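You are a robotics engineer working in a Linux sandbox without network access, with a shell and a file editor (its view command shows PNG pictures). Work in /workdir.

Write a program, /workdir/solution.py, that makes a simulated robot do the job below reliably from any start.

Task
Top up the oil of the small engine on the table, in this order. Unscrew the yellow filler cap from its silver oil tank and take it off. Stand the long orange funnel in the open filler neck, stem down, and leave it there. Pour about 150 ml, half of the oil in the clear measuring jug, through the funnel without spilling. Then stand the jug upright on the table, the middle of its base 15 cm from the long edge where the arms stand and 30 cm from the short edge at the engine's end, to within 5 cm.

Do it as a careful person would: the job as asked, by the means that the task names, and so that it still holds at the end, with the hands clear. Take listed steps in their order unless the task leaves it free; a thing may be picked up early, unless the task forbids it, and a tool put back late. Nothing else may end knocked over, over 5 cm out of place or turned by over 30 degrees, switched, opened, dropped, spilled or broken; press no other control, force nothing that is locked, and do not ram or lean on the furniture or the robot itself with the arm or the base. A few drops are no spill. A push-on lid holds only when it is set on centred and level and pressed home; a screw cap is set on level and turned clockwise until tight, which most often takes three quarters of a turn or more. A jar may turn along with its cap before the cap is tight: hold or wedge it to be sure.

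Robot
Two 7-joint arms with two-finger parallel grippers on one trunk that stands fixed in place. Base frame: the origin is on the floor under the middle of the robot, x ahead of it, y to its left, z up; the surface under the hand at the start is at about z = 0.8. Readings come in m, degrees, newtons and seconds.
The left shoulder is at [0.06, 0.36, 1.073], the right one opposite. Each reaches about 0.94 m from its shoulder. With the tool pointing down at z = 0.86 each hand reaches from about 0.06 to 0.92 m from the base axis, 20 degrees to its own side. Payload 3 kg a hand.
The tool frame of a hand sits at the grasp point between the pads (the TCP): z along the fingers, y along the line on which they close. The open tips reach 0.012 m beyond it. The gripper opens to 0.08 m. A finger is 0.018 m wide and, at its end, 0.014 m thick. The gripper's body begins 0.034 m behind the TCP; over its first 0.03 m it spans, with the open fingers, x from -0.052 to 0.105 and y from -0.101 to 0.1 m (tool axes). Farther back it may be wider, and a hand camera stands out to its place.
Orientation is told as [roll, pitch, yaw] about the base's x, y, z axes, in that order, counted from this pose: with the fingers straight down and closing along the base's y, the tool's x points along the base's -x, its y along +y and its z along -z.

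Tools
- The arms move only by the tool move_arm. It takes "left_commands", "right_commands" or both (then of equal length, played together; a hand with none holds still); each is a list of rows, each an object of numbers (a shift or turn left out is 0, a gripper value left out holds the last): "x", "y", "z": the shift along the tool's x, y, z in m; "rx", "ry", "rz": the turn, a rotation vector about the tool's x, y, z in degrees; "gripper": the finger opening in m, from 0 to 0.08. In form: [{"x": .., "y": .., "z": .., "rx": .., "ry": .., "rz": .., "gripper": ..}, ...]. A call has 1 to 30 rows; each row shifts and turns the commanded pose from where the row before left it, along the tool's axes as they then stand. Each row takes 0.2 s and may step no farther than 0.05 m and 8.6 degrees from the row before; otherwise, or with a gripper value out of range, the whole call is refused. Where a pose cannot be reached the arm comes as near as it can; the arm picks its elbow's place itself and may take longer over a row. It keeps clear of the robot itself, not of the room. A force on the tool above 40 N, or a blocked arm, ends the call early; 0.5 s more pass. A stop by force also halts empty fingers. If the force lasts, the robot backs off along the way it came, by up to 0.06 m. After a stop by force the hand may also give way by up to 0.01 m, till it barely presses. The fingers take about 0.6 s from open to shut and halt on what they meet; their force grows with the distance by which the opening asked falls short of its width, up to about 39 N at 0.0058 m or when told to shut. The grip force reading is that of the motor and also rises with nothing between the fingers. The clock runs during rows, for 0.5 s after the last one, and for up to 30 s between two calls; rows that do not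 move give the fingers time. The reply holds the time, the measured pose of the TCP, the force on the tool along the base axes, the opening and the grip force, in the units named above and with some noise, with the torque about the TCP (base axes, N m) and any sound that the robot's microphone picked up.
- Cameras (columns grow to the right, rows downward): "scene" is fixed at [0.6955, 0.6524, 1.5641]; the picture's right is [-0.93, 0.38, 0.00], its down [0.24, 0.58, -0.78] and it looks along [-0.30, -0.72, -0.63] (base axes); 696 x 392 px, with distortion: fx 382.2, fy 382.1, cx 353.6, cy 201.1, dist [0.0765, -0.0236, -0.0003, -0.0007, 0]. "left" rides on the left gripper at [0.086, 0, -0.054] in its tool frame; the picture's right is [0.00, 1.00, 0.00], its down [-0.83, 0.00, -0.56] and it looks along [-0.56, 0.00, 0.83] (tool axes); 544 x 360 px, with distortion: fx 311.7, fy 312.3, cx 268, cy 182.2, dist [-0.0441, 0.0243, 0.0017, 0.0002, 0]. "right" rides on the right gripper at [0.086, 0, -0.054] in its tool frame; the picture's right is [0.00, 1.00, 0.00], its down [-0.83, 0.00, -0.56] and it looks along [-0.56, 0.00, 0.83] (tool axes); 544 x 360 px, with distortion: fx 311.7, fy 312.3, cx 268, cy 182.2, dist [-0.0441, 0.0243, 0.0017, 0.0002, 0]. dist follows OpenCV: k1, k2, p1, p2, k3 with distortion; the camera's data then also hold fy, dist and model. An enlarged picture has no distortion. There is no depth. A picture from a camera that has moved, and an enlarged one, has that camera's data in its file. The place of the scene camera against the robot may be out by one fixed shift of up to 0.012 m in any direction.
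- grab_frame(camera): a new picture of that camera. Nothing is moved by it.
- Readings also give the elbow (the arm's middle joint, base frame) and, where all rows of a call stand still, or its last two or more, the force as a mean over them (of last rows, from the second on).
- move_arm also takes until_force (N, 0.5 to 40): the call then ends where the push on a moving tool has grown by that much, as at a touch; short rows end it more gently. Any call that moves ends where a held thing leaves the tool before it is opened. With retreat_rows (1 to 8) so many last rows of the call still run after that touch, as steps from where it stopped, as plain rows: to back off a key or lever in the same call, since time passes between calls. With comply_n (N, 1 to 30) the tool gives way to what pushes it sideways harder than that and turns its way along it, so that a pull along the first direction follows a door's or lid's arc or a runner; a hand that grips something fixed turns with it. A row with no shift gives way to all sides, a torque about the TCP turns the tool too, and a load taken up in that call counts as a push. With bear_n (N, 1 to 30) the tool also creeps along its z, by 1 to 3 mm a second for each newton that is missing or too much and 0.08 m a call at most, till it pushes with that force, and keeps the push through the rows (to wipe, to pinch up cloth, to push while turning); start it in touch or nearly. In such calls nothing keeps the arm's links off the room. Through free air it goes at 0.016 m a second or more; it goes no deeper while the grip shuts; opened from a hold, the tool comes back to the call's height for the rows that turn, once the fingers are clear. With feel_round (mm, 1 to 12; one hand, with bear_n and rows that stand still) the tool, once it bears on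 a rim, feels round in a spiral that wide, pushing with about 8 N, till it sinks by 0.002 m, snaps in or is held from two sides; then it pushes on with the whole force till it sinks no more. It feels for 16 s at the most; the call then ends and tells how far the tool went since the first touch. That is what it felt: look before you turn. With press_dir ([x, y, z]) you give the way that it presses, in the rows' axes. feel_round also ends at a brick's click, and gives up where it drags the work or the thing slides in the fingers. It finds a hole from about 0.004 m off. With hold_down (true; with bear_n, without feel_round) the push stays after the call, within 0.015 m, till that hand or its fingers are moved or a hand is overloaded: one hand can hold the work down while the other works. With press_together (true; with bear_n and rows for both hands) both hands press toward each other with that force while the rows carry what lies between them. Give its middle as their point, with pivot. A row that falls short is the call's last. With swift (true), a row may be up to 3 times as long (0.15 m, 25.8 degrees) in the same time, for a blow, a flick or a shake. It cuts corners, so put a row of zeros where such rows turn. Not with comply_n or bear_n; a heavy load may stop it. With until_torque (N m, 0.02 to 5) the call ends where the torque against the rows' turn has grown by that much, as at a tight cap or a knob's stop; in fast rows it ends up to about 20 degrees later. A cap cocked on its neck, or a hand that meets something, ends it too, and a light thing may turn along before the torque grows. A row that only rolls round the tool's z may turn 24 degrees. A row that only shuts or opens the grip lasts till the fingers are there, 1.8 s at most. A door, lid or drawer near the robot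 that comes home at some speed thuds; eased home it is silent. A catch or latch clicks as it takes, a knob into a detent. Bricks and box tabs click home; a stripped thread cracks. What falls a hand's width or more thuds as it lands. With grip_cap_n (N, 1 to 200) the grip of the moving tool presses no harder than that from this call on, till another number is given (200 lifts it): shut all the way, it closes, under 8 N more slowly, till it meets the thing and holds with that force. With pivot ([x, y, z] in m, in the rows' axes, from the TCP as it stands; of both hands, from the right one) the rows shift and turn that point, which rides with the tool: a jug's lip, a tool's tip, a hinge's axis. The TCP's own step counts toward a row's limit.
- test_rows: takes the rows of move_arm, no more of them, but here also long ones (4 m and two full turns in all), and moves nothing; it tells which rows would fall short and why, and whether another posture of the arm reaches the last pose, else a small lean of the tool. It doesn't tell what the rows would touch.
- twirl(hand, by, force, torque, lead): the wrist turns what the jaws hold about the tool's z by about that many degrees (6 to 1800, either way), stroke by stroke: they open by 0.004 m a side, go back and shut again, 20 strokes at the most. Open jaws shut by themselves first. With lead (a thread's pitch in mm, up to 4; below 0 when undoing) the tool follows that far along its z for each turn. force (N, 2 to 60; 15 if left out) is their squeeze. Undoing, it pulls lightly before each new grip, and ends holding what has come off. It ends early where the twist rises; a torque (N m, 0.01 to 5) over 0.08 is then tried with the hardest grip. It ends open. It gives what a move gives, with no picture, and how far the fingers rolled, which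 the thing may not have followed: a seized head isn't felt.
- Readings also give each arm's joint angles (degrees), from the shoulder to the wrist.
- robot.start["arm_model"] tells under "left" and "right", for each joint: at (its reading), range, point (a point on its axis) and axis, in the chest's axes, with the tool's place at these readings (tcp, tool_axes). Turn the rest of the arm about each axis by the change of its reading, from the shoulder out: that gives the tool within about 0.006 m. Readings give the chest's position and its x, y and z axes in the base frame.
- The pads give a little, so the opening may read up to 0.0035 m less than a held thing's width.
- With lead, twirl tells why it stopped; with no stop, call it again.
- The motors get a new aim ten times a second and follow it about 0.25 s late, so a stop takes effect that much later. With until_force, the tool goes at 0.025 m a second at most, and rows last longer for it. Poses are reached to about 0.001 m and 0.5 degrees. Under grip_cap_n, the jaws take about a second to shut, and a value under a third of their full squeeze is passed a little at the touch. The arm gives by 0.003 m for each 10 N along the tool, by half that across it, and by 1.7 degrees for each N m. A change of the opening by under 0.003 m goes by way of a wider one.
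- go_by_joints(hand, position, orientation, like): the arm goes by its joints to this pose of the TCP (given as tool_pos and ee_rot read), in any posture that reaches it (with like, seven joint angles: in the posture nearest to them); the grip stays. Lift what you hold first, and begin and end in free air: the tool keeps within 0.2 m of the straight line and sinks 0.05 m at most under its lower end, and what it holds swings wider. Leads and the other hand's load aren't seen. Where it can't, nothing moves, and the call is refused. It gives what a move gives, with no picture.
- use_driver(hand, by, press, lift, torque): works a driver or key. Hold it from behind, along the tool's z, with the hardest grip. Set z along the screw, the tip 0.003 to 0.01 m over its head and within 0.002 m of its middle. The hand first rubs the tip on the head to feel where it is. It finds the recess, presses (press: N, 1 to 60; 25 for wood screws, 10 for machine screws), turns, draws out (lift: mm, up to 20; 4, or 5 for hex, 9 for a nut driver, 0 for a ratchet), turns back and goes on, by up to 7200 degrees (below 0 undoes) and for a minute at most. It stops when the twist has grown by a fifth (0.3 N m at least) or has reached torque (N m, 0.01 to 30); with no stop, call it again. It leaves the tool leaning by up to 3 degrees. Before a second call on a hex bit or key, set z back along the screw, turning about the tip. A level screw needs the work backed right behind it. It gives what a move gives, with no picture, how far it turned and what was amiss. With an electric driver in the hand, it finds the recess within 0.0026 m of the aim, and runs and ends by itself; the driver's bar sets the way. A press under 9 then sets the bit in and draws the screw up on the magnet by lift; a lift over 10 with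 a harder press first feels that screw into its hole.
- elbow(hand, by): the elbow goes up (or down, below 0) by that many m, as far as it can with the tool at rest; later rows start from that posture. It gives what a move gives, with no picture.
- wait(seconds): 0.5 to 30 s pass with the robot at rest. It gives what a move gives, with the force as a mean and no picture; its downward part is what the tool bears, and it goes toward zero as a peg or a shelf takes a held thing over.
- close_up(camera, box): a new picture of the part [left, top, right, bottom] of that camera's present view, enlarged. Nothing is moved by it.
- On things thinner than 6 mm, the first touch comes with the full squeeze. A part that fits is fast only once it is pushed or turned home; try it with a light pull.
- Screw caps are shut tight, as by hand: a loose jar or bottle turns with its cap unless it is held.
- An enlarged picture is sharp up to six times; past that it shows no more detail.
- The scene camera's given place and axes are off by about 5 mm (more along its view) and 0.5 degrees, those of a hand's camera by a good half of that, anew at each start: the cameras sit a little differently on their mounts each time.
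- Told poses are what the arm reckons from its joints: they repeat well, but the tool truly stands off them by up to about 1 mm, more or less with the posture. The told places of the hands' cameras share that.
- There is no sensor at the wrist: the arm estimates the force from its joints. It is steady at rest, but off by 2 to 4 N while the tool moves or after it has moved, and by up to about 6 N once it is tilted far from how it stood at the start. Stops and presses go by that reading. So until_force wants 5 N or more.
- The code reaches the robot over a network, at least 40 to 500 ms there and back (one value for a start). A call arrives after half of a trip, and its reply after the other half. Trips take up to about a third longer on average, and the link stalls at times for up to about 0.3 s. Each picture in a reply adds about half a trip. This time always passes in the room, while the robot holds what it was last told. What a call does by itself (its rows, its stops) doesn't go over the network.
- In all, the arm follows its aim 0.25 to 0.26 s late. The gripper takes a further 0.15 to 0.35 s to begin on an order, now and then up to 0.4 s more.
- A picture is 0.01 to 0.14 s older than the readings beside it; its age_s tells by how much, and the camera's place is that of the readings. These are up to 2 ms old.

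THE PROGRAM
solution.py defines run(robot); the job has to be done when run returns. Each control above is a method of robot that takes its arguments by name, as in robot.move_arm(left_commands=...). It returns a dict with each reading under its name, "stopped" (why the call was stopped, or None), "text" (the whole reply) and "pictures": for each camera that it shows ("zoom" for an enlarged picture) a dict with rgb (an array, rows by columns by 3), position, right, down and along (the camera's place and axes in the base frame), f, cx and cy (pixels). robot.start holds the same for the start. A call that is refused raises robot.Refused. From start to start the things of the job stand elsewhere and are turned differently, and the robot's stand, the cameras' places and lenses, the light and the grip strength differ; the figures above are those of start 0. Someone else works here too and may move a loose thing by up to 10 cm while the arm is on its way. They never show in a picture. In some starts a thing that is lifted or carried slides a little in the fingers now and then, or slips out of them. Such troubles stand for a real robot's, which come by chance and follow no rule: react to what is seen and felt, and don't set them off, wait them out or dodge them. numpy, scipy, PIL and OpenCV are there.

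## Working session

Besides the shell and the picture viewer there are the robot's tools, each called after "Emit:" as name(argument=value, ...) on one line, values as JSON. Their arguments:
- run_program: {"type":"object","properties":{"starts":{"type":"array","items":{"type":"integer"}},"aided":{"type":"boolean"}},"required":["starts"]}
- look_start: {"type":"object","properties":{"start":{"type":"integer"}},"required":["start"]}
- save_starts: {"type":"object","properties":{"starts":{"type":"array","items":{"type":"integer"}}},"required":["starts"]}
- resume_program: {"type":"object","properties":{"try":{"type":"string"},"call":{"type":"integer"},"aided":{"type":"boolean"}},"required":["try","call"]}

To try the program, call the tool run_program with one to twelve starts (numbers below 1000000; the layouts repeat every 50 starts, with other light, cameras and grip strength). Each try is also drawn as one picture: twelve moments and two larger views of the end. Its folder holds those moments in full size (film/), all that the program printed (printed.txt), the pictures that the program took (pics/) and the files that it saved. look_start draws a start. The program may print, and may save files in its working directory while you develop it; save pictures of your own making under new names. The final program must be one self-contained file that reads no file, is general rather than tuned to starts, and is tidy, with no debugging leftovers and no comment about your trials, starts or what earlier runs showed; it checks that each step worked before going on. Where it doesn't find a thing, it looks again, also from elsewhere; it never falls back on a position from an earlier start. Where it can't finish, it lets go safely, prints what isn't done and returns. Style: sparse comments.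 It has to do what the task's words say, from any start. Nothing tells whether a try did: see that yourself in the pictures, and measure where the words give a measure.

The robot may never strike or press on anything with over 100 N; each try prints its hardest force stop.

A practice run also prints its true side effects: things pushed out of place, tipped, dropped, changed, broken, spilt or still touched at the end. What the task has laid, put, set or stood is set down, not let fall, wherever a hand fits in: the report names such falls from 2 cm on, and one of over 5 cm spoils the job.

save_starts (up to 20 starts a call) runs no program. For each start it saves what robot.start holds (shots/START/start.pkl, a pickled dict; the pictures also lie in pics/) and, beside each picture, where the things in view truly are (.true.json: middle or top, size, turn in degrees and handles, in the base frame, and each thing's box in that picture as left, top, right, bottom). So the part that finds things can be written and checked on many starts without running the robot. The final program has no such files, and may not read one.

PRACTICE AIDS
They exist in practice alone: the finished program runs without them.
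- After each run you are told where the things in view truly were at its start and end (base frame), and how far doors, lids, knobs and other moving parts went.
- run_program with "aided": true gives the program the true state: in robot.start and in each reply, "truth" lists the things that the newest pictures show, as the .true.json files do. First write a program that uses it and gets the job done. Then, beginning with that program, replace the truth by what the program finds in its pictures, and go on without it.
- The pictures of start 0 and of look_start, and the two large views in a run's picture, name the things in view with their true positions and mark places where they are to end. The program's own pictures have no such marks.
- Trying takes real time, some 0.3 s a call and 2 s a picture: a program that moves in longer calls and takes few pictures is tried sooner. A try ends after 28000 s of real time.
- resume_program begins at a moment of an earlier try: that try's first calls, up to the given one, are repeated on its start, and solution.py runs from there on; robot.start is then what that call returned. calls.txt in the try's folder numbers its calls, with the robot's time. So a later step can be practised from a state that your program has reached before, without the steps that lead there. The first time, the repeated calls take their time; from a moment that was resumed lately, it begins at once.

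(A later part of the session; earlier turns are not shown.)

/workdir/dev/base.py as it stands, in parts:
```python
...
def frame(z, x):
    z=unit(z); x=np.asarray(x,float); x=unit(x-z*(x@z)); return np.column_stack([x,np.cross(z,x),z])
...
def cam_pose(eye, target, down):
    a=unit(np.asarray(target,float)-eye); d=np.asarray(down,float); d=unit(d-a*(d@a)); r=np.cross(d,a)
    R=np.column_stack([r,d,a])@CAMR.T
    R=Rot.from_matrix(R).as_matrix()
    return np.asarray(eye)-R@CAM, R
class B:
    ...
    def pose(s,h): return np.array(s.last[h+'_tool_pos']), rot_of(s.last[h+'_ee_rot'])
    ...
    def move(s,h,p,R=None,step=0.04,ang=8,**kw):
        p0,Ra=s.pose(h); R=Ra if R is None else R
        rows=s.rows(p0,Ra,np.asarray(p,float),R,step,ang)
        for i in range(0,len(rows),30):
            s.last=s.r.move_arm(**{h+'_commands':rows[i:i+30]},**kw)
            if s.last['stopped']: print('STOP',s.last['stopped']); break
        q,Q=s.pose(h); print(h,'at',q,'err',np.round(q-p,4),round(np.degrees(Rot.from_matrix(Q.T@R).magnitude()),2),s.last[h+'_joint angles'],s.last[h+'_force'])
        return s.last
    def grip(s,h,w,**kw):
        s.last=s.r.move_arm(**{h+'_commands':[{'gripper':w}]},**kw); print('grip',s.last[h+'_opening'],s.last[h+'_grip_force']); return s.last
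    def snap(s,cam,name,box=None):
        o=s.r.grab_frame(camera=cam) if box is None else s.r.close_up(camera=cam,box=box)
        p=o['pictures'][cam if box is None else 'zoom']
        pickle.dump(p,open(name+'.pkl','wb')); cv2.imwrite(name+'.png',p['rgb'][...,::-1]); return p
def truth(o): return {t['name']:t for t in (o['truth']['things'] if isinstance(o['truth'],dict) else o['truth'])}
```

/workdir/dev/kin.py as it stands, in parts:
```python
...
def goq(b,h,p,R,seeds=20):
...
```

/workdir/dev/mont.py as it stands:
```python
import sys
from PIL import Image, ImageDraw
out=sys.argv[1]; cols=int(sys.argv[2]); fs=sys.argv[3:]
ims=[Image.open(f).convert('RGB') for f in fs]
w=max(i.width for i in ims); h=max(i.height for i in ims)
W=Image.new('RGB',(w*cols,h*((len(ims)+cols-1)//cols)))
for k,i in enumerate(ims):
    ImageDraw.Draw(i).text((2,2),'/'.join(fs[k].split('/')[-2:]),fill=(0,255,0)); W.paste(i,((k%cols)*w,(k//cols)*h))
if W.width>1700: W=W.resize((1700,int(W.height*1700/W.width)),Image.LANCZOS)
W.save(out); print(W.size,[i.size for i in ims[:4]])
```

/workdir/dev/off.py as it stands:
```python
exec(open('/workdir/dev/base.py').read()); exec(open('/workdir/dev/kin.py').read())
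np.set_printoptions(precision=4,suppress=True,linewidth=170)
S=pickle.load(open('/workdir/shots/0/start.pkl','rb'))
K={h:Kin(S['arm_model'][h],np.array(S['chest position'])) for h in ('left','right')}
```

View /workdir/view/a.png

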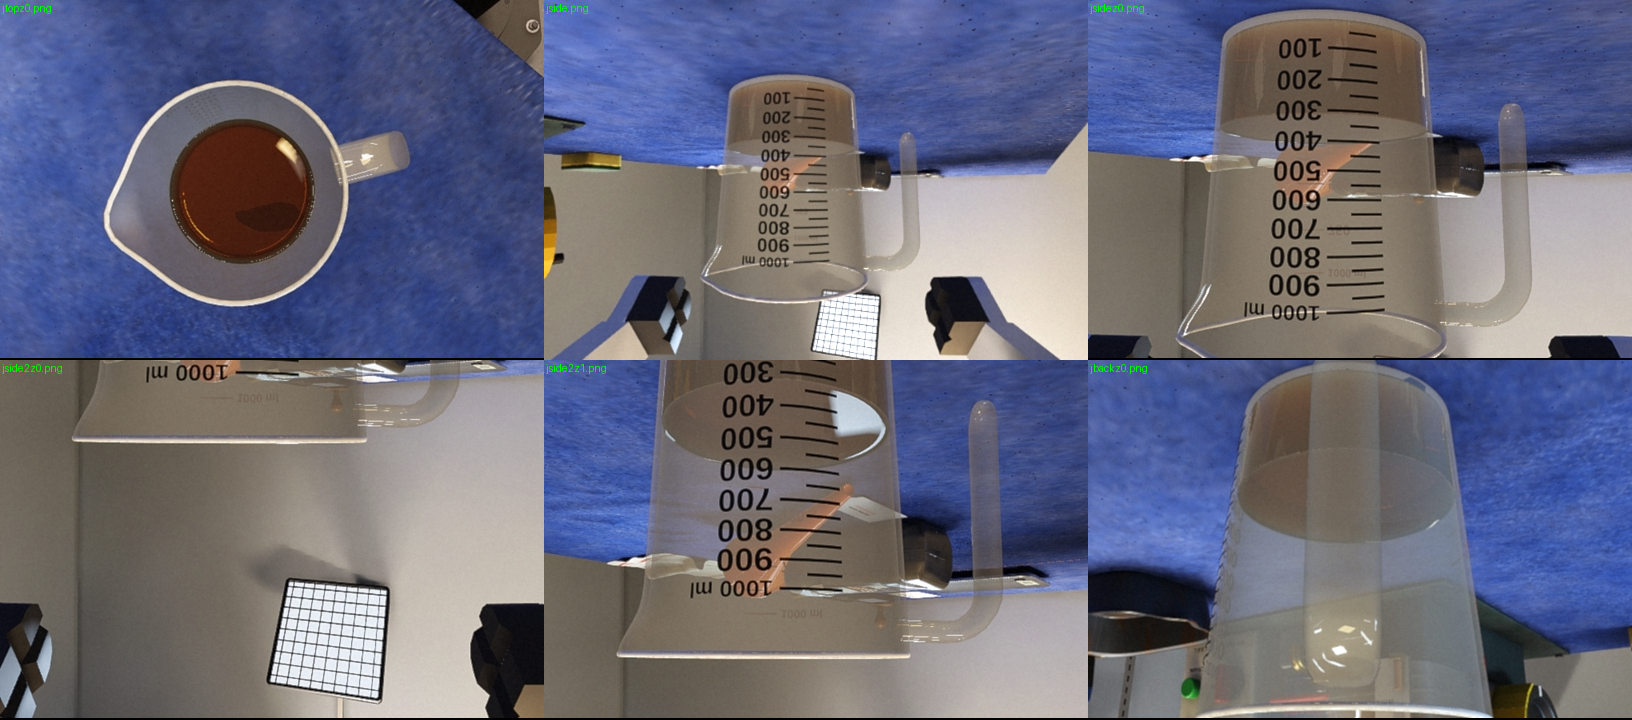

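View /workdir/view/b.png

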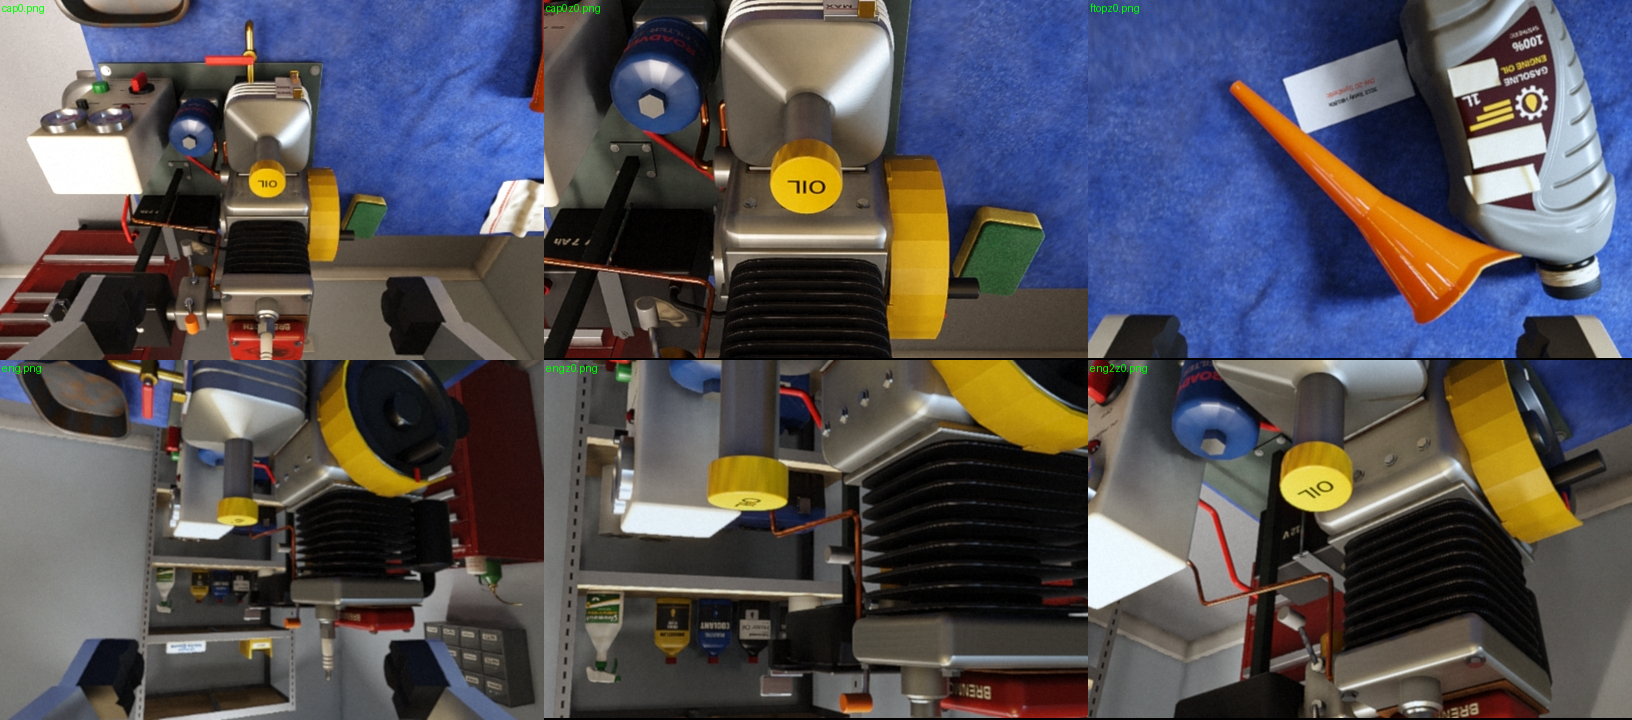

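```bash
cd /workdir; cat >> dev/off.py <<'E'
def proj(p,X):
    X=np.asarray(X,float); d=X-p['position']; z=d@p['along']; x=d@p['right']/z; y=d@p['down']/z
    if p.get('dist') is not None:
        k1,k2,p1,p2,k3=p['dist']; r=x*x+y*y; g=1+r*(k1+r*(k2+r*k3))
        x,y=x*g+2*p1*x*y+p2*(r+2*x*x), y*g+p1*(r+2*y*y)+2*p2*x*y
    return np.stack([p['cx']+p['f']*x,p['cy']+p.get('fy',p['f'])*y],-1)
def ortho(p,o,u,v,ur,vr,res=0.0002,grid=0.01):
    us=np.arange(ur[0],ur[1],res); vs=np.arange(vr[1],vr[0],-res)
    X=np.asarray(o)+us[None,:,None]*np.asarray(u)+vs[:,None,None]*np.asarray(v)
    m=proj(p,X).astype(np.float32); im=cv2.remap(p['rgb'],m[...,0],m[...,1],cv2.INTER_CUBIC)[...,::-1].copy()
    ov=im.copy()
    for g in np.arange(np.ceil(ur[0]/grid),ur[1]/grid):
        c=int(round((g*grid-ur[0])/res)); cv2.line(ov,(c,0),(c,im.shape[0]),(0,255,0),1); cv2.putText(im,str(int(round(g*grid*1000))),(c+1,12),0,0.35,(0,255,255))
    for g in np.arange(np.ceil(vr[0]/grid),vr[1]/grid):
        c=int(round((vr[1]-g*grid)/res)); cv2.line(ov,(0,c),(im.shape[1],c),(0,255,0),1); cv2.putText(im,str(int(round(g*grid*1000))),(1,c-1),0,0.35,(0,255,255))
    return cv2.addWeighted(im,0.78,ov,0.22,0)
az=lambda a:np.array([math.cos(math.radians(a)),math.sin(math.radians(a)),0])
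UP=np.array([0,0,1.])
L=lambda f:pickle.load(open(f,'rb'))
E
python3 - <<'E'
exec(open('/workdir/dev/off.py').read())
d='/workdir/runs/004_start3/'
j=np.array([0.485,-0.012,0.8])
a=ortho(L(d+'jside2z1.pkl'),j,az(145),UP,(-0.1,0.1),(-0.005,0.155),0.00025)
b=ortho(L(d+'jsidez0.pkl'),j,az(145),UP,(-0.1,0.1),(-0.005,0.155),0.00025)
c=ortho(L(d+'jtopz0.pkl'),j+[0,0,0.145],az(145),az(235),(-0.1,0.1),(-0.08,0.08),0.00025)
e=ortho(L(d+'jbackz0.pkl'),j+0.08*az(145),az(235),UP,(-0.1,0.1),(-0.005,0.155),0.00025)
cv2.imwrite('/workdir/view/a.png',np.vstack([np.hstack([a,b]),np.hstack([c,e])]))
E
```

```text
(no output)
```

View /workdir/view/a.png

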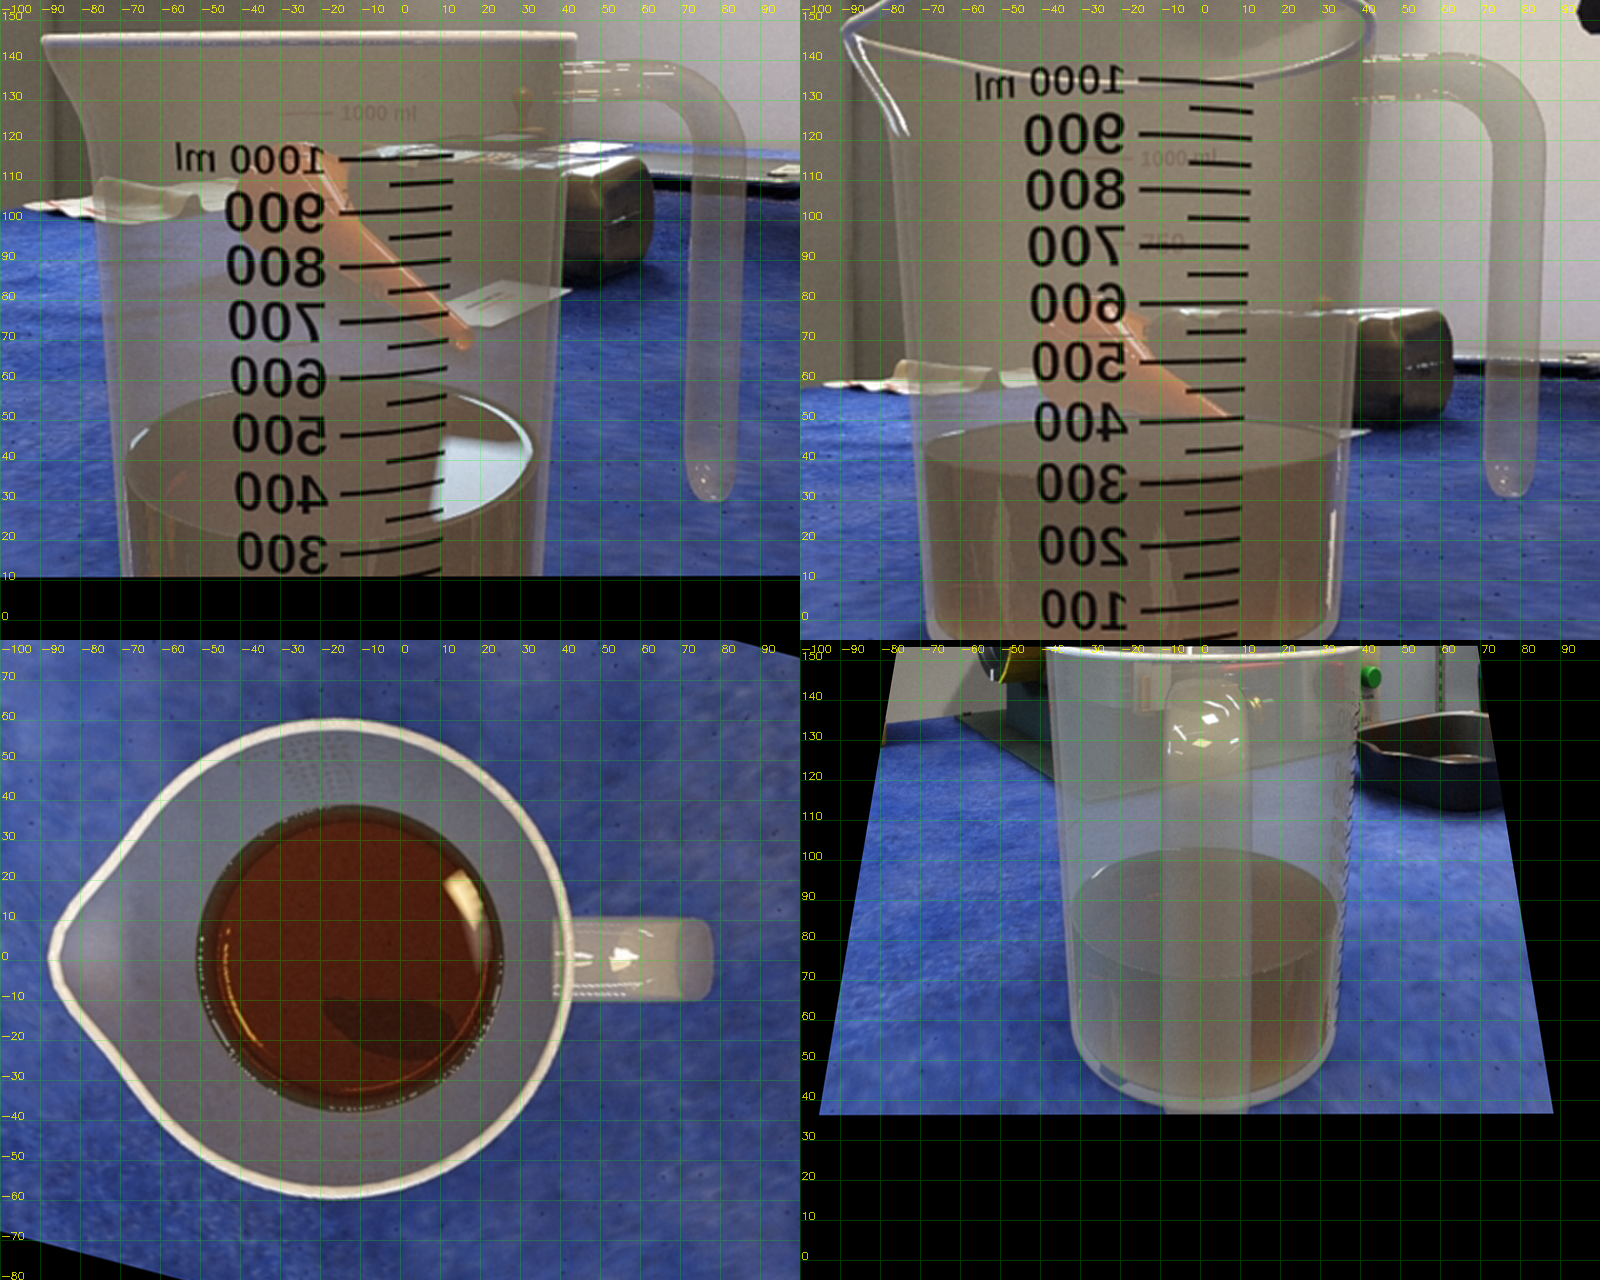

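```bash
cd /workdir; python3 - <<'E'
exec(open('/workdir/dev/off.py').read())
d='/workdir/runs/004_start3/'
f=np.array([0.684,0.242,0.824]); t=math.radians(81.5)
ax=az(28)*math.sin(t)+UP*math.cos(t)
a=ortho(L(d+'ftopz0.pkl'),f,ax,az(118),(-0.14,0.14),(-0.06,0.07),0.000175)
b=ortho(L(d+'eng.pkl'),[0.8,-0.17,1.0],az(0),UP,(-0.08,0.2),(-0.07,0.2),0.00035)
c=ortho(L(d+'cap0.pkl'),[0.8,-0.17,1.115],az(0),az(90),(-0.08,0.2),(-0.17,0.1),0.00035)
b=cv2.resize(b,(800,772));c=cv2.resize(c,(800,772))
cv2.imwrite('/workdir/view/a.png',np.vstack([a[:,:1600],np.hstack([b,c])]))
E
```

```text
(no output)
```

View /workdir/view/a.png

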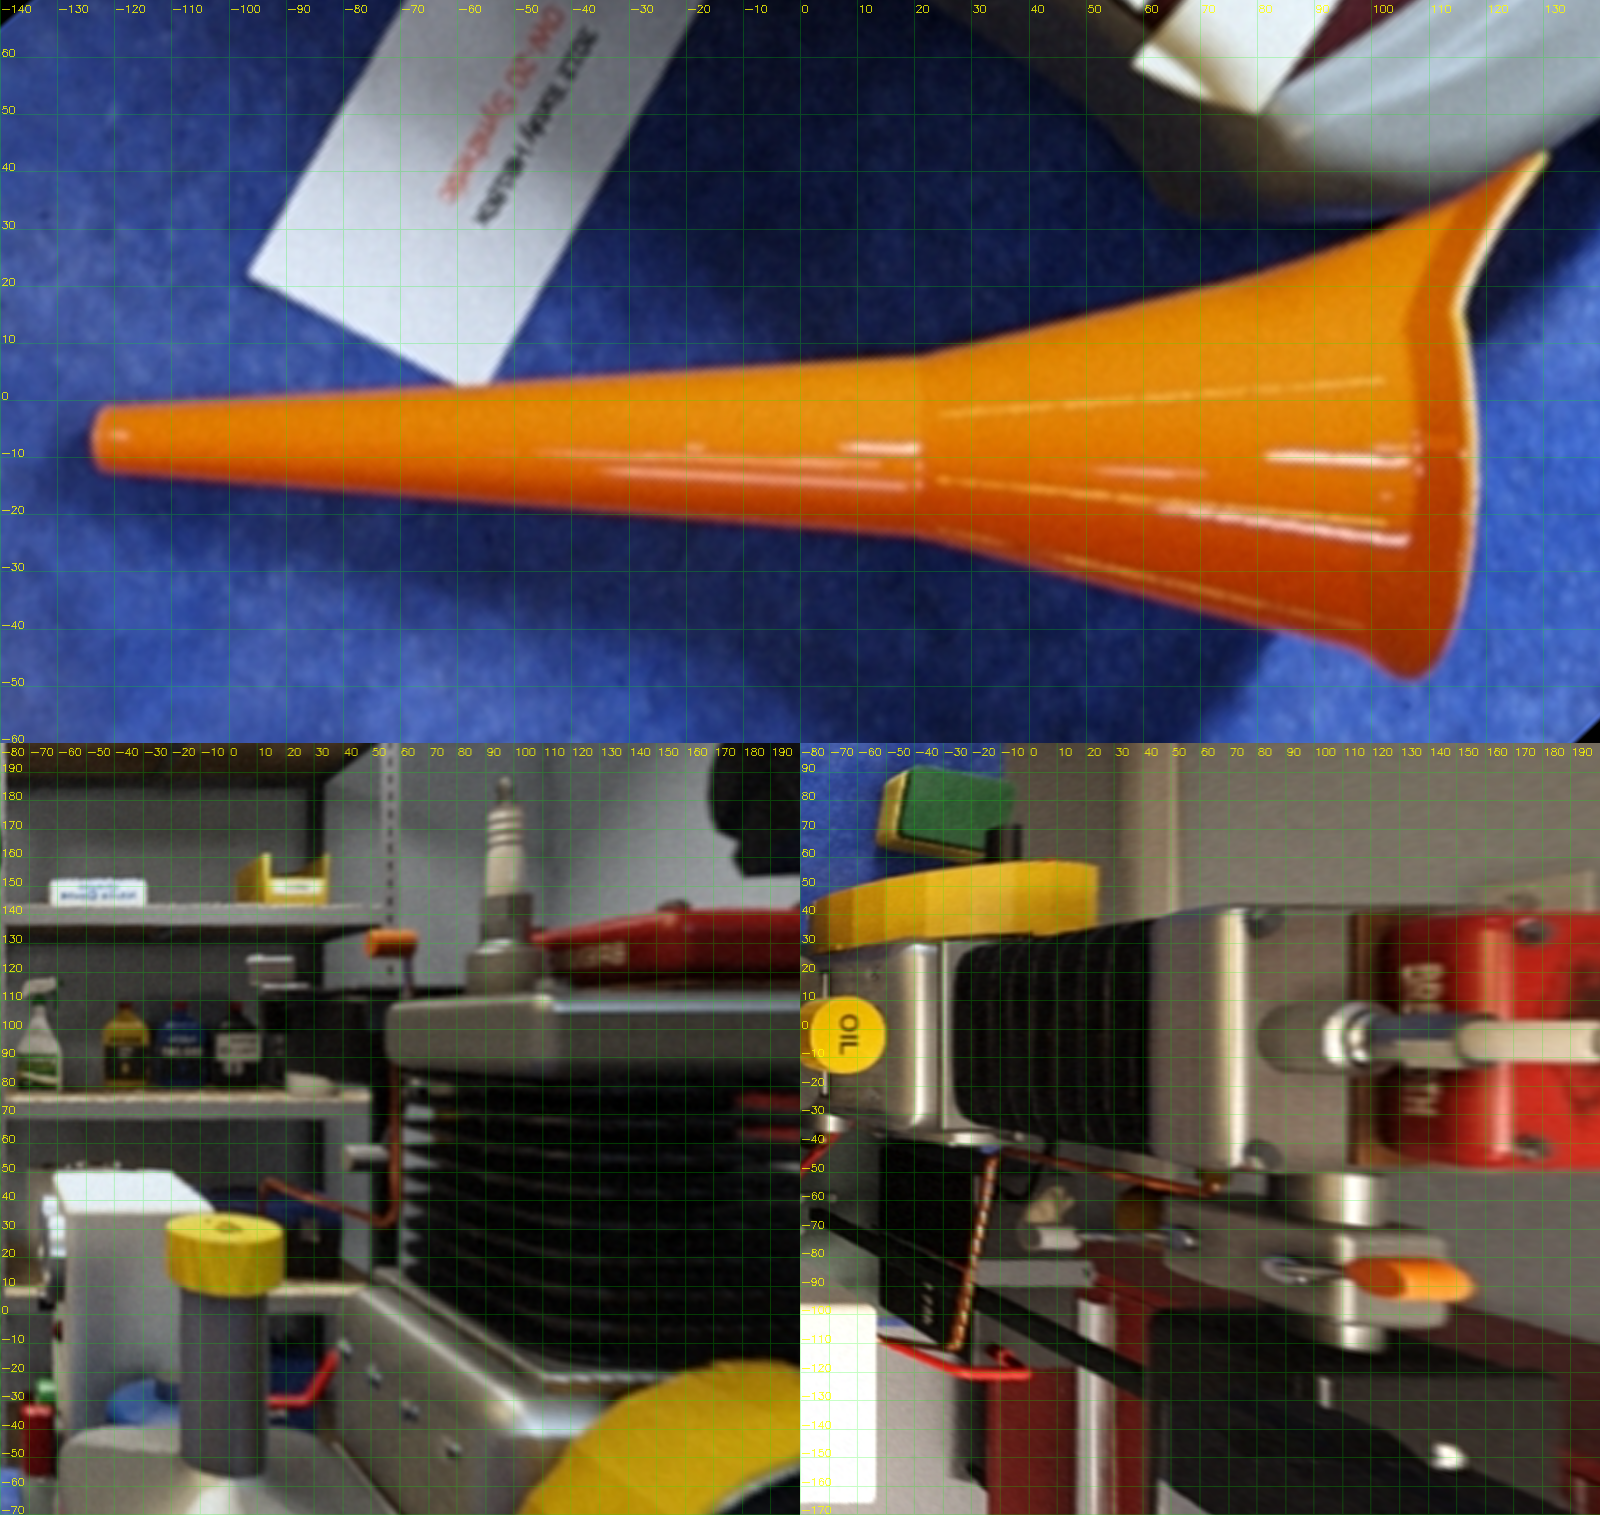

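```bash
cd /workdir; cat > dev/e3.py <<'E'
az=lambda a:np.array([math.cos(math.radians(a)),math.sin(math.radians(a)),0])
UP=np.array([0,0,1.])
def jugtruth(b):
    o=b.r.grab_frame(camera='scene'); t=truth(o).get('measuring jug'); print('   JUG',t); return t
def run(robot):
    b=B(robot); h='left'
    p,R=cam_pose(np.array([0.45,-0.33,1.0]),[0.43,0.0,0.92],[0,0,1]); goq(b,'right',p,R)
    for name,pitch,rad,z,xup in (('a',15,0.093,0.10,1),('b',45,0.088,0.125,1),('c',90,0.080,0.133,-1)):
        t=jugtruth(b); d=az(t['yaw']); c=np.array(t['centre']); c[2]=0.8; ax=c-0.0155*d
        zt=-d*math.cos(math.radians(pitch))-UP*math.sin(math.radians(pitch))
        R=frame(zt,xup*(UP-d)); g=ax+rad*d+z*UP
        goq(b,h,g-0.07*zt+[0,0,0.08],R); b.move(h,g-0.07*zt,R); b.grip(h,0.05); b.move(h,g,R,step=0.015)
        b.grip(h,0.0); b.snap(h,name+'0'); b.snap('right',name+'0r')
        b.move(h,g+[0,0,0.05],R,step=0.01); jugtruth(b); b.snap(h,name+'1'); b.snap('right',name+'1r')
        o=robot.wait(seconds=10); print(o['left_force'],o['left_torque'],o['left_opening']); jugtruth(b); b.snap(h,name+'2')
        b.move(h,g+[0,0,0.002],R,step=0.005); b.grip(h,0.05); b.move(h,g-0.07*zt,R); b.move(h,g-0.07*zt+[0,0,0.1],R)
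E
cat dev/base.py dev/kin.py dev/e3.py > solution.py
```

```text
(no output)
```

Emit:
run_program(starts=[3], aided=true)

```text
start 3: the program ran to its end; ended at 86 s after 57 calls; force stops 0; side effects: none; picture: runs/005_start3/film.png
truly, at the start (base frame, m): engine oil sump middle [0.76, -0.17, 0.94], turned -90.0 degrees; long funnel middle [0.684, 0.242, 0.824], turned 118.0 degrees; oil filler neck top [0.8, -0.17, 0.947], turned -90.0 degrees; measuring jug middle [0.485, -0.012, 0.872], turned 145.0 degrees; table front strip top [0.405, 0.35, 0.8], turned -90.0 degrees; air filter latch middle [0.887, -0.378, 1.131], turned to 0.0 degrees (shut 0.0, open 90.0); throttle lever middle [0.898, -0.247, 1.127], turned to -0.0 degrees (shut 0.0, open 40.0); sooty spark plug middle [0.899, -0.17, 1.15], turned -90.0 degrees; oil filler cap middle [0.8, -0.17, 1.021], turned -90.0 degrees; air filter lid middle [0.931, -0.338, 1.118], turned to -0.0 degrees (shut 0.0, open 105.0); choke lever middle [0.898, -0.266, 1.047], turned to -0.0 degrees (shut 0.0, open 40.0); release button middle [0.752, -0.405, 0.928], slid to -0.0 (shut 0.0, open 0.004); oil drain valve middle [0.708, -0.216, 0.894], turned to 0.0 degrees (shut 0.0, open 90.0)
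truly, at the end (base frame, m): engine oil sump middle [0.76, -0.17, 0.94], turned -90.0 degrees; long funnel middle [0.684, 0.242, 0.824], turned 118.0 degrees; oil filler neck top [0.8, -0.17, 0.947], turned -90.0 degrees; measuring jug middle [0.479, -0.007, 0.872], turned 145.0 degrees; table front strip top [0.405, 0.35, 0.8], turned -90.0 degrees; oil drain valve middle [0.708, -0.216, 0.894], turned to 0.0 degrees (shut 0.0, open 90.0); oil drain pan middle [0.615, -0.36, 0.821], turned -90.0 degrees; oil filler cap middle [0.8, -0.17, 1.021], turned -90.0 degrees; battery master switch middle [0.749, -0.351, 0.865], turned to 0.0 degrees (shut 0.0, open 90.0); used oil filter middle [0.805, -0.275, 0.896], turned -90.0 degrees; crank button middle [0.753, -0.41, 0.864], slid to -0.0 (shut 0.0, open 0.004); oil type note middle [0.611, 0.266, 0.8], its own corners [[0.589, 0.314, 0.8], [0.588, 0.218, 0.802], [0.633, 0.217, 0.8], [0.634, 0.313, 0.8]], 100% lying open; short tape strip middle [0.637, 0.34, 0.868], turned -93.0 degrees
truly, parts that move: air filter latch turns from 0 (shut) to 90 (open) degrees: 0 at the start, 0 to 0 on the way, 0 at the end; throttle lever turns from 0 (shut) to 40 (open) degrees: -0 at the start, -0 to -0 on the way, -0 at the end; air filter lid turns from 0 (shut) to 105 (open) degrees: -0 at the start, -0 to -0 on the way, -0 at the end; choke lever turns from 0 (shut) to 40 (open) degrees: -0 at the start, -0 to -0 on the way, -0 at the end; release button slides from 0 (shut) to 4 (open) mm: -0 at the start, -0 to -0 on the way, -0 at the end; oil drain valve turns from 0 (shut) to 90 (open) degrees: 0 at the start, 0 to 0 on the way, 0 at the end; battery master switch turns from 0 (shut) to 90 (open) degrees: 0 at the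 start, 0 to 0 on the way, 0 at the end; crank button slides from 0 (shut) to 4 (open) mm: -0 at the start, -0 to -0 on the way, -0 at the end
45.0
left at [0.4259 0.0297 0.9759] err [0.0003 0.0001 0.0009] 0.41 [-36.9, -18.1, 89.3, 139.5, 138.6, 1.8, 66.2] [0.4, -2.1, -0.7]
   JUG {'name': 'measuring jug', 'centre': [0.477, -0.006, 0.912], 'size': [0.173, 0.12, 0.145], 'yaw': 145.0, 'tilt': 9, 'foot_top_z': [0.826, 0.998], 'handles': [[0.413, 0.039, 0.932]]}
[0.5, -0.8, -0.8] [0.28, 0.63, 0.08] 0.0219
   JUG {'name': 'measuring jug', 'centre': [0.477, -0.006, 0.912], 'size': [0.173, 0.12, 0.145], 'yaw': 145.0, 'tilt': 10, 'foot_top_z': [0.826, 0.998], 'handles': [[0.413, 0.039, 0.932]]}
left at [0.4255 0.0294 0.9283] err [-0.0001 -0.0002  0.0013] 1.3 [-47.4, -29.5, 100.3, 141.7, 146.5, 13.0, 66.6] [0.1, 0.1, 5.8]
grip 0.0498 0.0
left at [0.3865 0.0562 0.9734] err [ 0.0014 -0.0018 -0.0011] 1.36 [-16.2, -21.2, 72.4, 148.1, 137.6, 2.7, 70.8] [1.9, -3.6, 1.6]
left at [0.3841 0.0587 1.0749] err [-0.001   0.0007  0.0004] 0.49 [49.6, -17.4, 9.0, 142.7, 129.0, -19.0, 68.1] [1.0, -1.3, 2.5]
   JUG {'name': 'measuring jug', 'centre': [0.483, -0.01, 0.872], 'size': [0.173, 0.12, 0.145], 'yaw': 145.0, 'tilt': 0, 'foot_top_z': [0.8, 0.945], 'handles': [[0.417, 0.036, 0.88]]}
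goq left [0.4297 0.0273 1.083 ] [-0.0005  0.0003 -0.    ] want [ 42.  -9.  -0. 127.  -0.  62.   7.] got [39.9, -9.2, 1.9, 127.3, 0.6, 61.7, 6.3] None 60.1
left at [0.4304 0.0271 1.0036] err [0.0002 0.0001 0.0006] 0.49 [39.3, -3.5, 2.6, 133.3, 0.0, 50.3, 7.4] [0.1, 0.7, 0.2]
grip 0.0498 0.1
left at [0.4301 0.027  0.9329] err [-0.0001  0.     -0.0001] 0.37 [39.0, 3.7, 3.0, 136.6, -0.5, 40.1, 7.3] [1.4, -0.1, 0.3]
grip 0.0219 44.7
left at [0.4295 0.0279 0.9826] err [-0.0007  0.0009 -0.0004] 0.47 [38.6, -1.8, 3.3, 134.8, 0.6, 47.3, 6.3] [1.7, 0.8, -4.1]
   JUG {'name': 'measuring jug', 'centre': [0.478, -0.007, 0.918], 'size': [0.173, 0.12, 0.145], 'yaw': 145.0, 'tilt': 4, 'foot_top_z': [0.838, 0.997], 'handles': [[0.413, 0.039, 0.931]]}
[0.8, 1.8, -4.2] [-0.1, 0.3, 0.08] 0.0219
   JUG {'name': 'measuring jug', 'centre': [0.475, -0.004, 0.914], 'size': [0.173, 0.12, 0.145], 'yaw': 145.0, 'tilt': 8, 'foot_top_z': [0.829, 0.998], 'handles': [[0.41, 0.041, 0.932]]}
left at [0.4308 0.0266 0.9385] err [ 0.0006 -0.0004  0.0035] 1.34 [38.4, 2.6, 3.5, 137.6, -0.3, 38.5, 7.5] [-2.1, 1.9, 3.4]
grip 0.0498 0.1
left at [0.4313 0.0269 0.9996] err [ 0.0011 -0.0001 -0.0034] 0.83 [38.0, -2.8, 3.8, 132.9, 0.5, 50.6, 6.3] [1.6, 0.8, -0.3]
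left at [0.4304 0.0265 1.1031] err [ 0.0002 -0.0005  0.0001] 0.37 [37.5, -9.6, 4.2, 124.6, 1.0, 65.3, 6.1] [1.5, 0.5, 0.8]
```

```bash
cd /workdir/runs/005_start3; cat printed.txt | cut -c1-190 | head -32; python3 ../../dev/mont.py ../../view/a.png 3 a0.png a1.png a1r.png b0.png b1.png b1r.png c0.png c2.png c1r.png
```

```text
goq right [ 0.4442 -0.2298  1.0177] [ 0.0002  0.0004 -0.0001] want [   7.  -19.   -3.  151.   50.   59. -121.] got [8.8, -19.0, -4.8, 151.3, 49.8, 58.7, -120.2] None 3.7
   JUG {'name': 'measuring jug', 'centre': [0.485, -0.012, 0.872], 'size': [0.173, 0.12, 0.145], 'yaw': 145.0, 'tilt': 0, 'foot_top_z': [0.8, 0.945], 'handles': [[0.419, 0.034, 0.88]]}
no ik left [0.36612891 0.07123443 0.99811733]
left at [0.3805 0.0805 0.9791] err [0.0144 0.0093 0.061 ] 21.39 [11.5, -22.9, 32.2, 165.0, 163.9, 37.2, 9.1] [-0.3, -1.9, 4.1]
grip 0.0501 0.0
left at [0.3855 0.0774 0.9706] err [-0.036   0.0449  0.0706] 19.31 [-21.8, -49.3, 78.5, 167.0, 164.1, 48.5, 46.1] [0.5, -1.6, 3.8]
grip 0.0 34.8
left at [0.3864 0.0756 0.9707] err [-0.0351  0.0431  0.0207] 19.54 [-21.8, -48.3, 78.0, 166.5, 164.0, 48.0, 45.0] [1.4, -1.6, 3.6]
   JUG {'name': 'measuring jug', 'centre': [0.485, -0.012, 0.872], 'size': [0.173, 0.12, 0.145], 'yaw': 145.0, 'tilt': 0, 'foot_top_z': [0.8, 0.945], 'handles': [[0.419, 0.034, 0.88]]}
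[1.4, -0.9, 4.0] [0.27, 0.57, 0.02] 0.0
   JUG {'name': 'measuring jug', 'centre': [0.485, -0.012, 0.872], 'size': [0.173, 0.12, 0.145], 'yaw': 145.0, 'tilt': 0, 'foot_top_z': [0.8, 0.945], 'handles': [[0.419, 0.034, 0.88]]}
left at [0.3871 0.076  0.971 ] err [-0.0344  0.0435  0.069 ] 19.45 [-21.9, -48.0, 77.6, 166.4, 163.1, 47.8, 45.4] [0.1, -2.2, 3.4]
grip 0.0504 0.0
left at [0.3873 0.0757 0.971 ] err [0.0212 0.0045 0.0529] 19.14 [-21.8, -48.0, 77.7, 166.2, 163.5, 47.3, 45.4] [0.1, -2.1, 1.9]
left at [0.386  0.076  0.9721] err [ 0.0199  0.0048 -0.046 ] 18.77 [-21.4, -48.0, 77.4, 166.5, 163.7, 47.5, 45.6] [0.3, -1.9, 2.9]
   JUG {'name': 'measuring jug', 'centre': [0.485, -0.012, 0.872], 'size': [0.173, 0.12, 0.145], 'yaw': 145.0, 'tilt': 0, 'foot_top_z': [0.8, 0.945], 'handles': [[0.419, 0.034, 0.88]]}
goq left [0.3847 0.0578 1.0548] [-0.0004 -0.0002  0.0003] want [ 29. -17.  25. 141. 146. -14.  51.] got [28.9, -16.9, 25.5, 141.5, 144.5, -13.6, 52.7] None 30.4
left at [0.3853 0.0577 0.9731] err [ 0.0002 -0.0003 -0.0014] 0.6 [-14.3, -19.8, 68.6, 147.2, 147.3, 2.4, 58.6] [0.8, -1.9, 2.4]
grip 0.0504 0.0
left at [0.4262 0.0306 0.9247] err [ 0.0006  0.001  -0.0003] 0.14 [-49.2, -28.3, 102.0, 141.1, 145.2, 11.9, 66.8] [1.5, -1.2, 1.5]
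grip 0.0219 45.0
left at [0.4259 0.0297 0.9759] err [0.0003 0.0001 0.0009] 0.41 [-36.9, -18.1, 89.3, 139.5, 138.6, 1.8, 66.2] [0.4, -2.1, -0.7]
   JUG {'name': 'measuring jug', 'centre': [0.477, -0.006, 0.912], 'size': [0.173, 0.12, 0.145], 'yaw': 145.0, 'tilt': 9, 'foot_top_z': [0.826, 0.998], 'handles': [[0.413, 0.039, 0.932]]}
[0.5, -0.8, -0.8] [0.28, 0.63, 0.08] 0.0219
   JUG {'name': 'measuring jug', 'centre': [0.477, -0.006, 0.912], 'size': [0.173, 0.12, 0.145], 'yaw': 145.0, 'tilt': 10, 'foot_top_z': [0.826, 0.998], 'handles': [[0.413, 0.039, 0.932]]}
left at [0.4255 0.0294 0.9283] err [-0.0001 -0.0002  0.0013] 1.3 [-47.4, -29.5, 100.3, 141.7, 146.5, 13.0, 66.6] [0.1, 0.1, 5.8]
grip 0.0498 0.0
left at [0.3865 0.0562 0.9734] err [ 0.0014 -0.0018 -0.0011] 1.36 [-16.2, -21.2, 72.4, 148.1, 137.6, 2.7, 70.8] [1.9, -3.6, 1.6]
left at [0.3841 0.0587 1.0749] err [-0.001   0.0007  0.0004] 0.49 [49.6, -17.4, 9.0, 142.7, 129.0, -19.0, 68.1] [1.0, -1.3, 2.5]
   JUG {'name': 'measuring jug', 'centre': [0.483, -0.01, 0.872], 'size': [0.173, 0.12, 0.145], 'yaw': 145.0, 'tilt': 0, 'foot_top_z': [0.8, 0.945], 'handles': [[0.417, 0.036, 0.88]]}
goq left [0.4297 0.0273 1.083 ] [-0.0005  0.0003 -0.    ] want [ 42.  -9.  -0. 127.  -0.  62.   7.] got [39.9, -9.2, 1.9, 127.3, 0.6, 61.7, 6.3] None 60.1
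left at [0.4304 0.0271 1.0036] err [0.0002 0.0001 0.0006] 0.49 [39.3, -3.5, 2.6, 133.3, 0.0, 50.3, 7.4] [0.1, 0.7, 0.2]
(1632, 1080) [(544, 360), (544, 360), (544, 360), (544, 360)]
```

View /workdir/view/a.png

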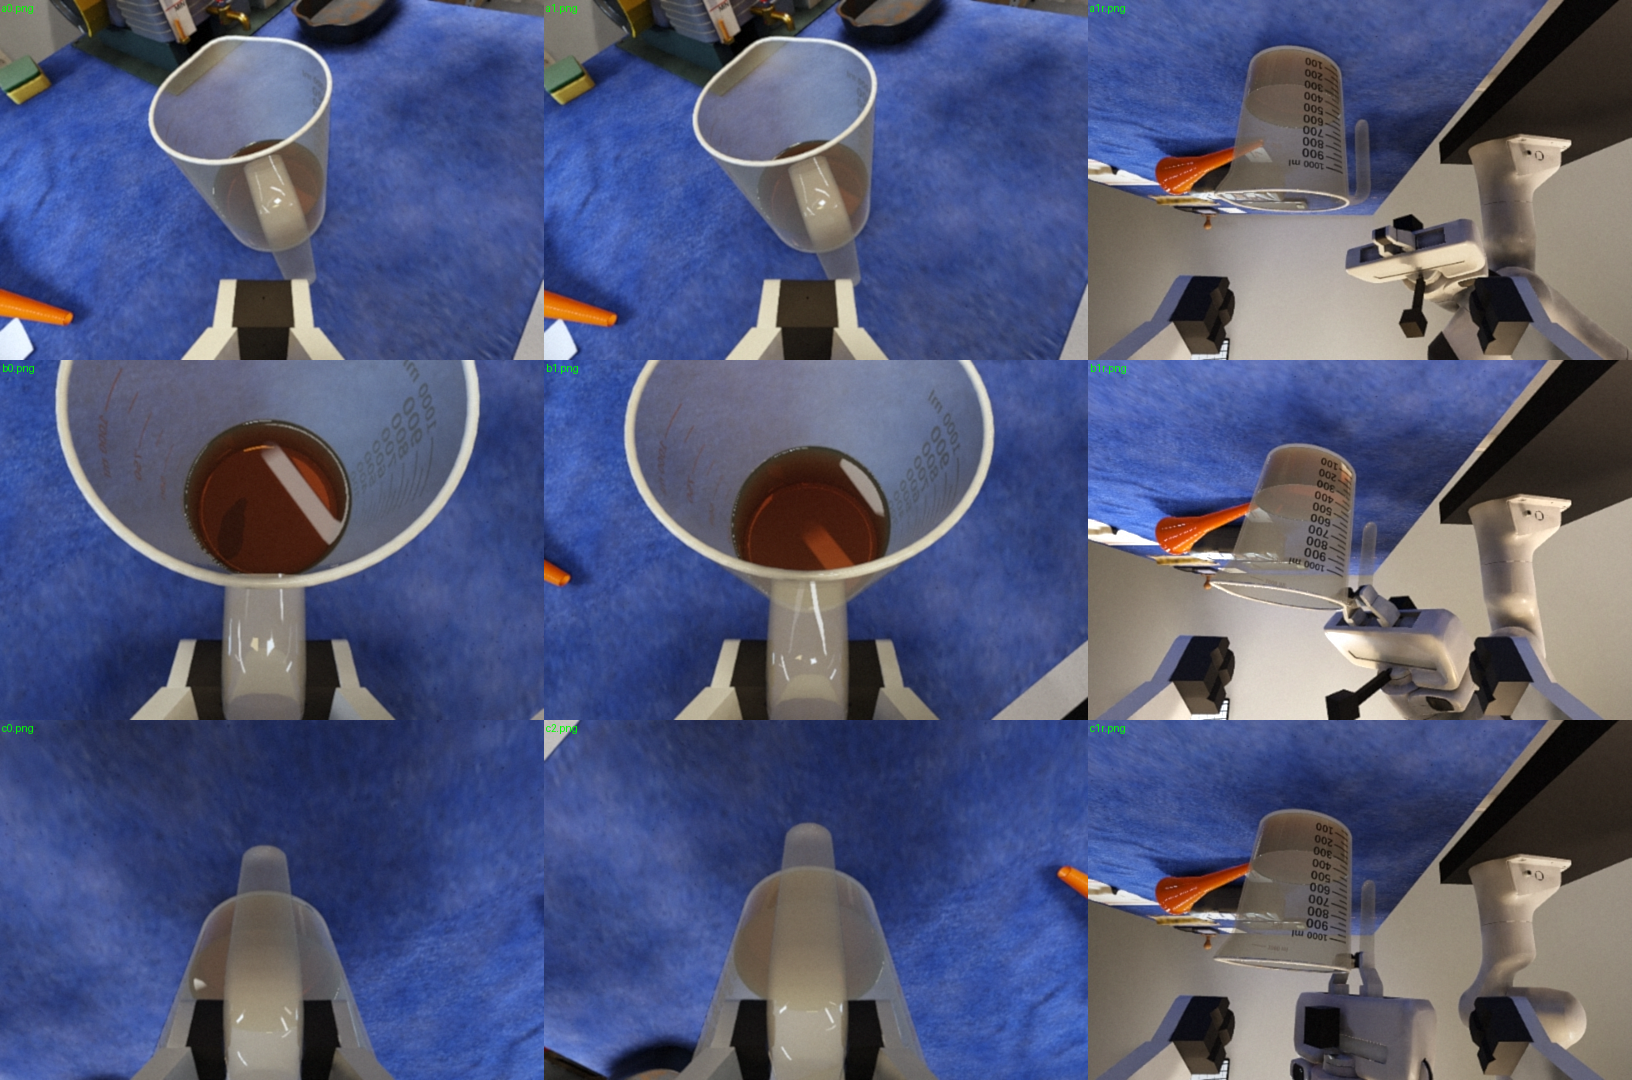

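```bash
cd /workdir; cat > dev/e4.py <<'E'
az=lambda a:np.array([math.cos(math.radians(a)),math.sin(math.radians(a)),0])
UP=np.array([0,0,1.])
def jugtruth(b):
    o=b.r.grab_frame(camera='scene'); t=truth(o).get('measuring jug'); print('   JUG',t); return t
def run(robot):
    b=B(robot); h='right'
    t=truth(robot.start)['measuring jug']
    d=az(t['yaw']); c=np.array(t['centre']); c[2]=0.8; ax=c-0.0155*d
    p,R=cam_pose(ax+[0.1,0.35,0.3],ax+[0,0,0.15],[0,0,1]); goq(b,'left',p,R)
    for name,beta,z,sg in (('a',-30,0.128,1),):
        e=az(t['yaw']+beta); tang=np.cross(UP,e)*np.sign(beta)*sg
        R=frame(-UP,tang); g=ax+0.0575*e+z*UP
        goq(b,h,g+[0,0,0.08],R); b.grip(h,0.03); b.move(h,g,R,step=0.015)
        b.grip(h,0.0); b.snap(h,name+'0'); b.snap('left',name+'0r')
        b.move(h,g+[0,0,0.1],R,step=0.01); jugtruth(b); b.snap(h,name+'1'); b.snap('left',name+'1r')
        o=robot.wait(seconds=10); print(o[h+'_force'],o[h+'_torque'],o[h+'_opening']); jugtruth(b); b.snap(h,name+'2')
        T=Rot.from_rotvec(np.cross(UP,-d)*math.radians(62)).as_matrix()
        b.move(h,g+[0,0,0.12],T@R,ang=3); jugtruth(b); b.snap(h,name+'3'); b.snap('left',name+'3r')
        print('tool tilt',np.degrees(np.arccos(-b.pose(h)[1][2,2])))
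        o=robot.wait(seconds=20); print(o[h+'_force'],o[h+'_torque'],o[h+'_opening']); jugtruth(b); b.snap(h,name+'4')
        b.move(h,g+[0,0,0.1],R,ang=3); jugtruth(b); b.snap(h,name+'5')
        b.move(h,g+[0,0,0.001],R,step=0.005); b.grip(h,0.03); b.move(h,g+[0,0,0.1],R); jugtruth(b)
E
cat dev/base.py dev/kin.py dev/e4.py > solution.py
```

```text
(no output)
```

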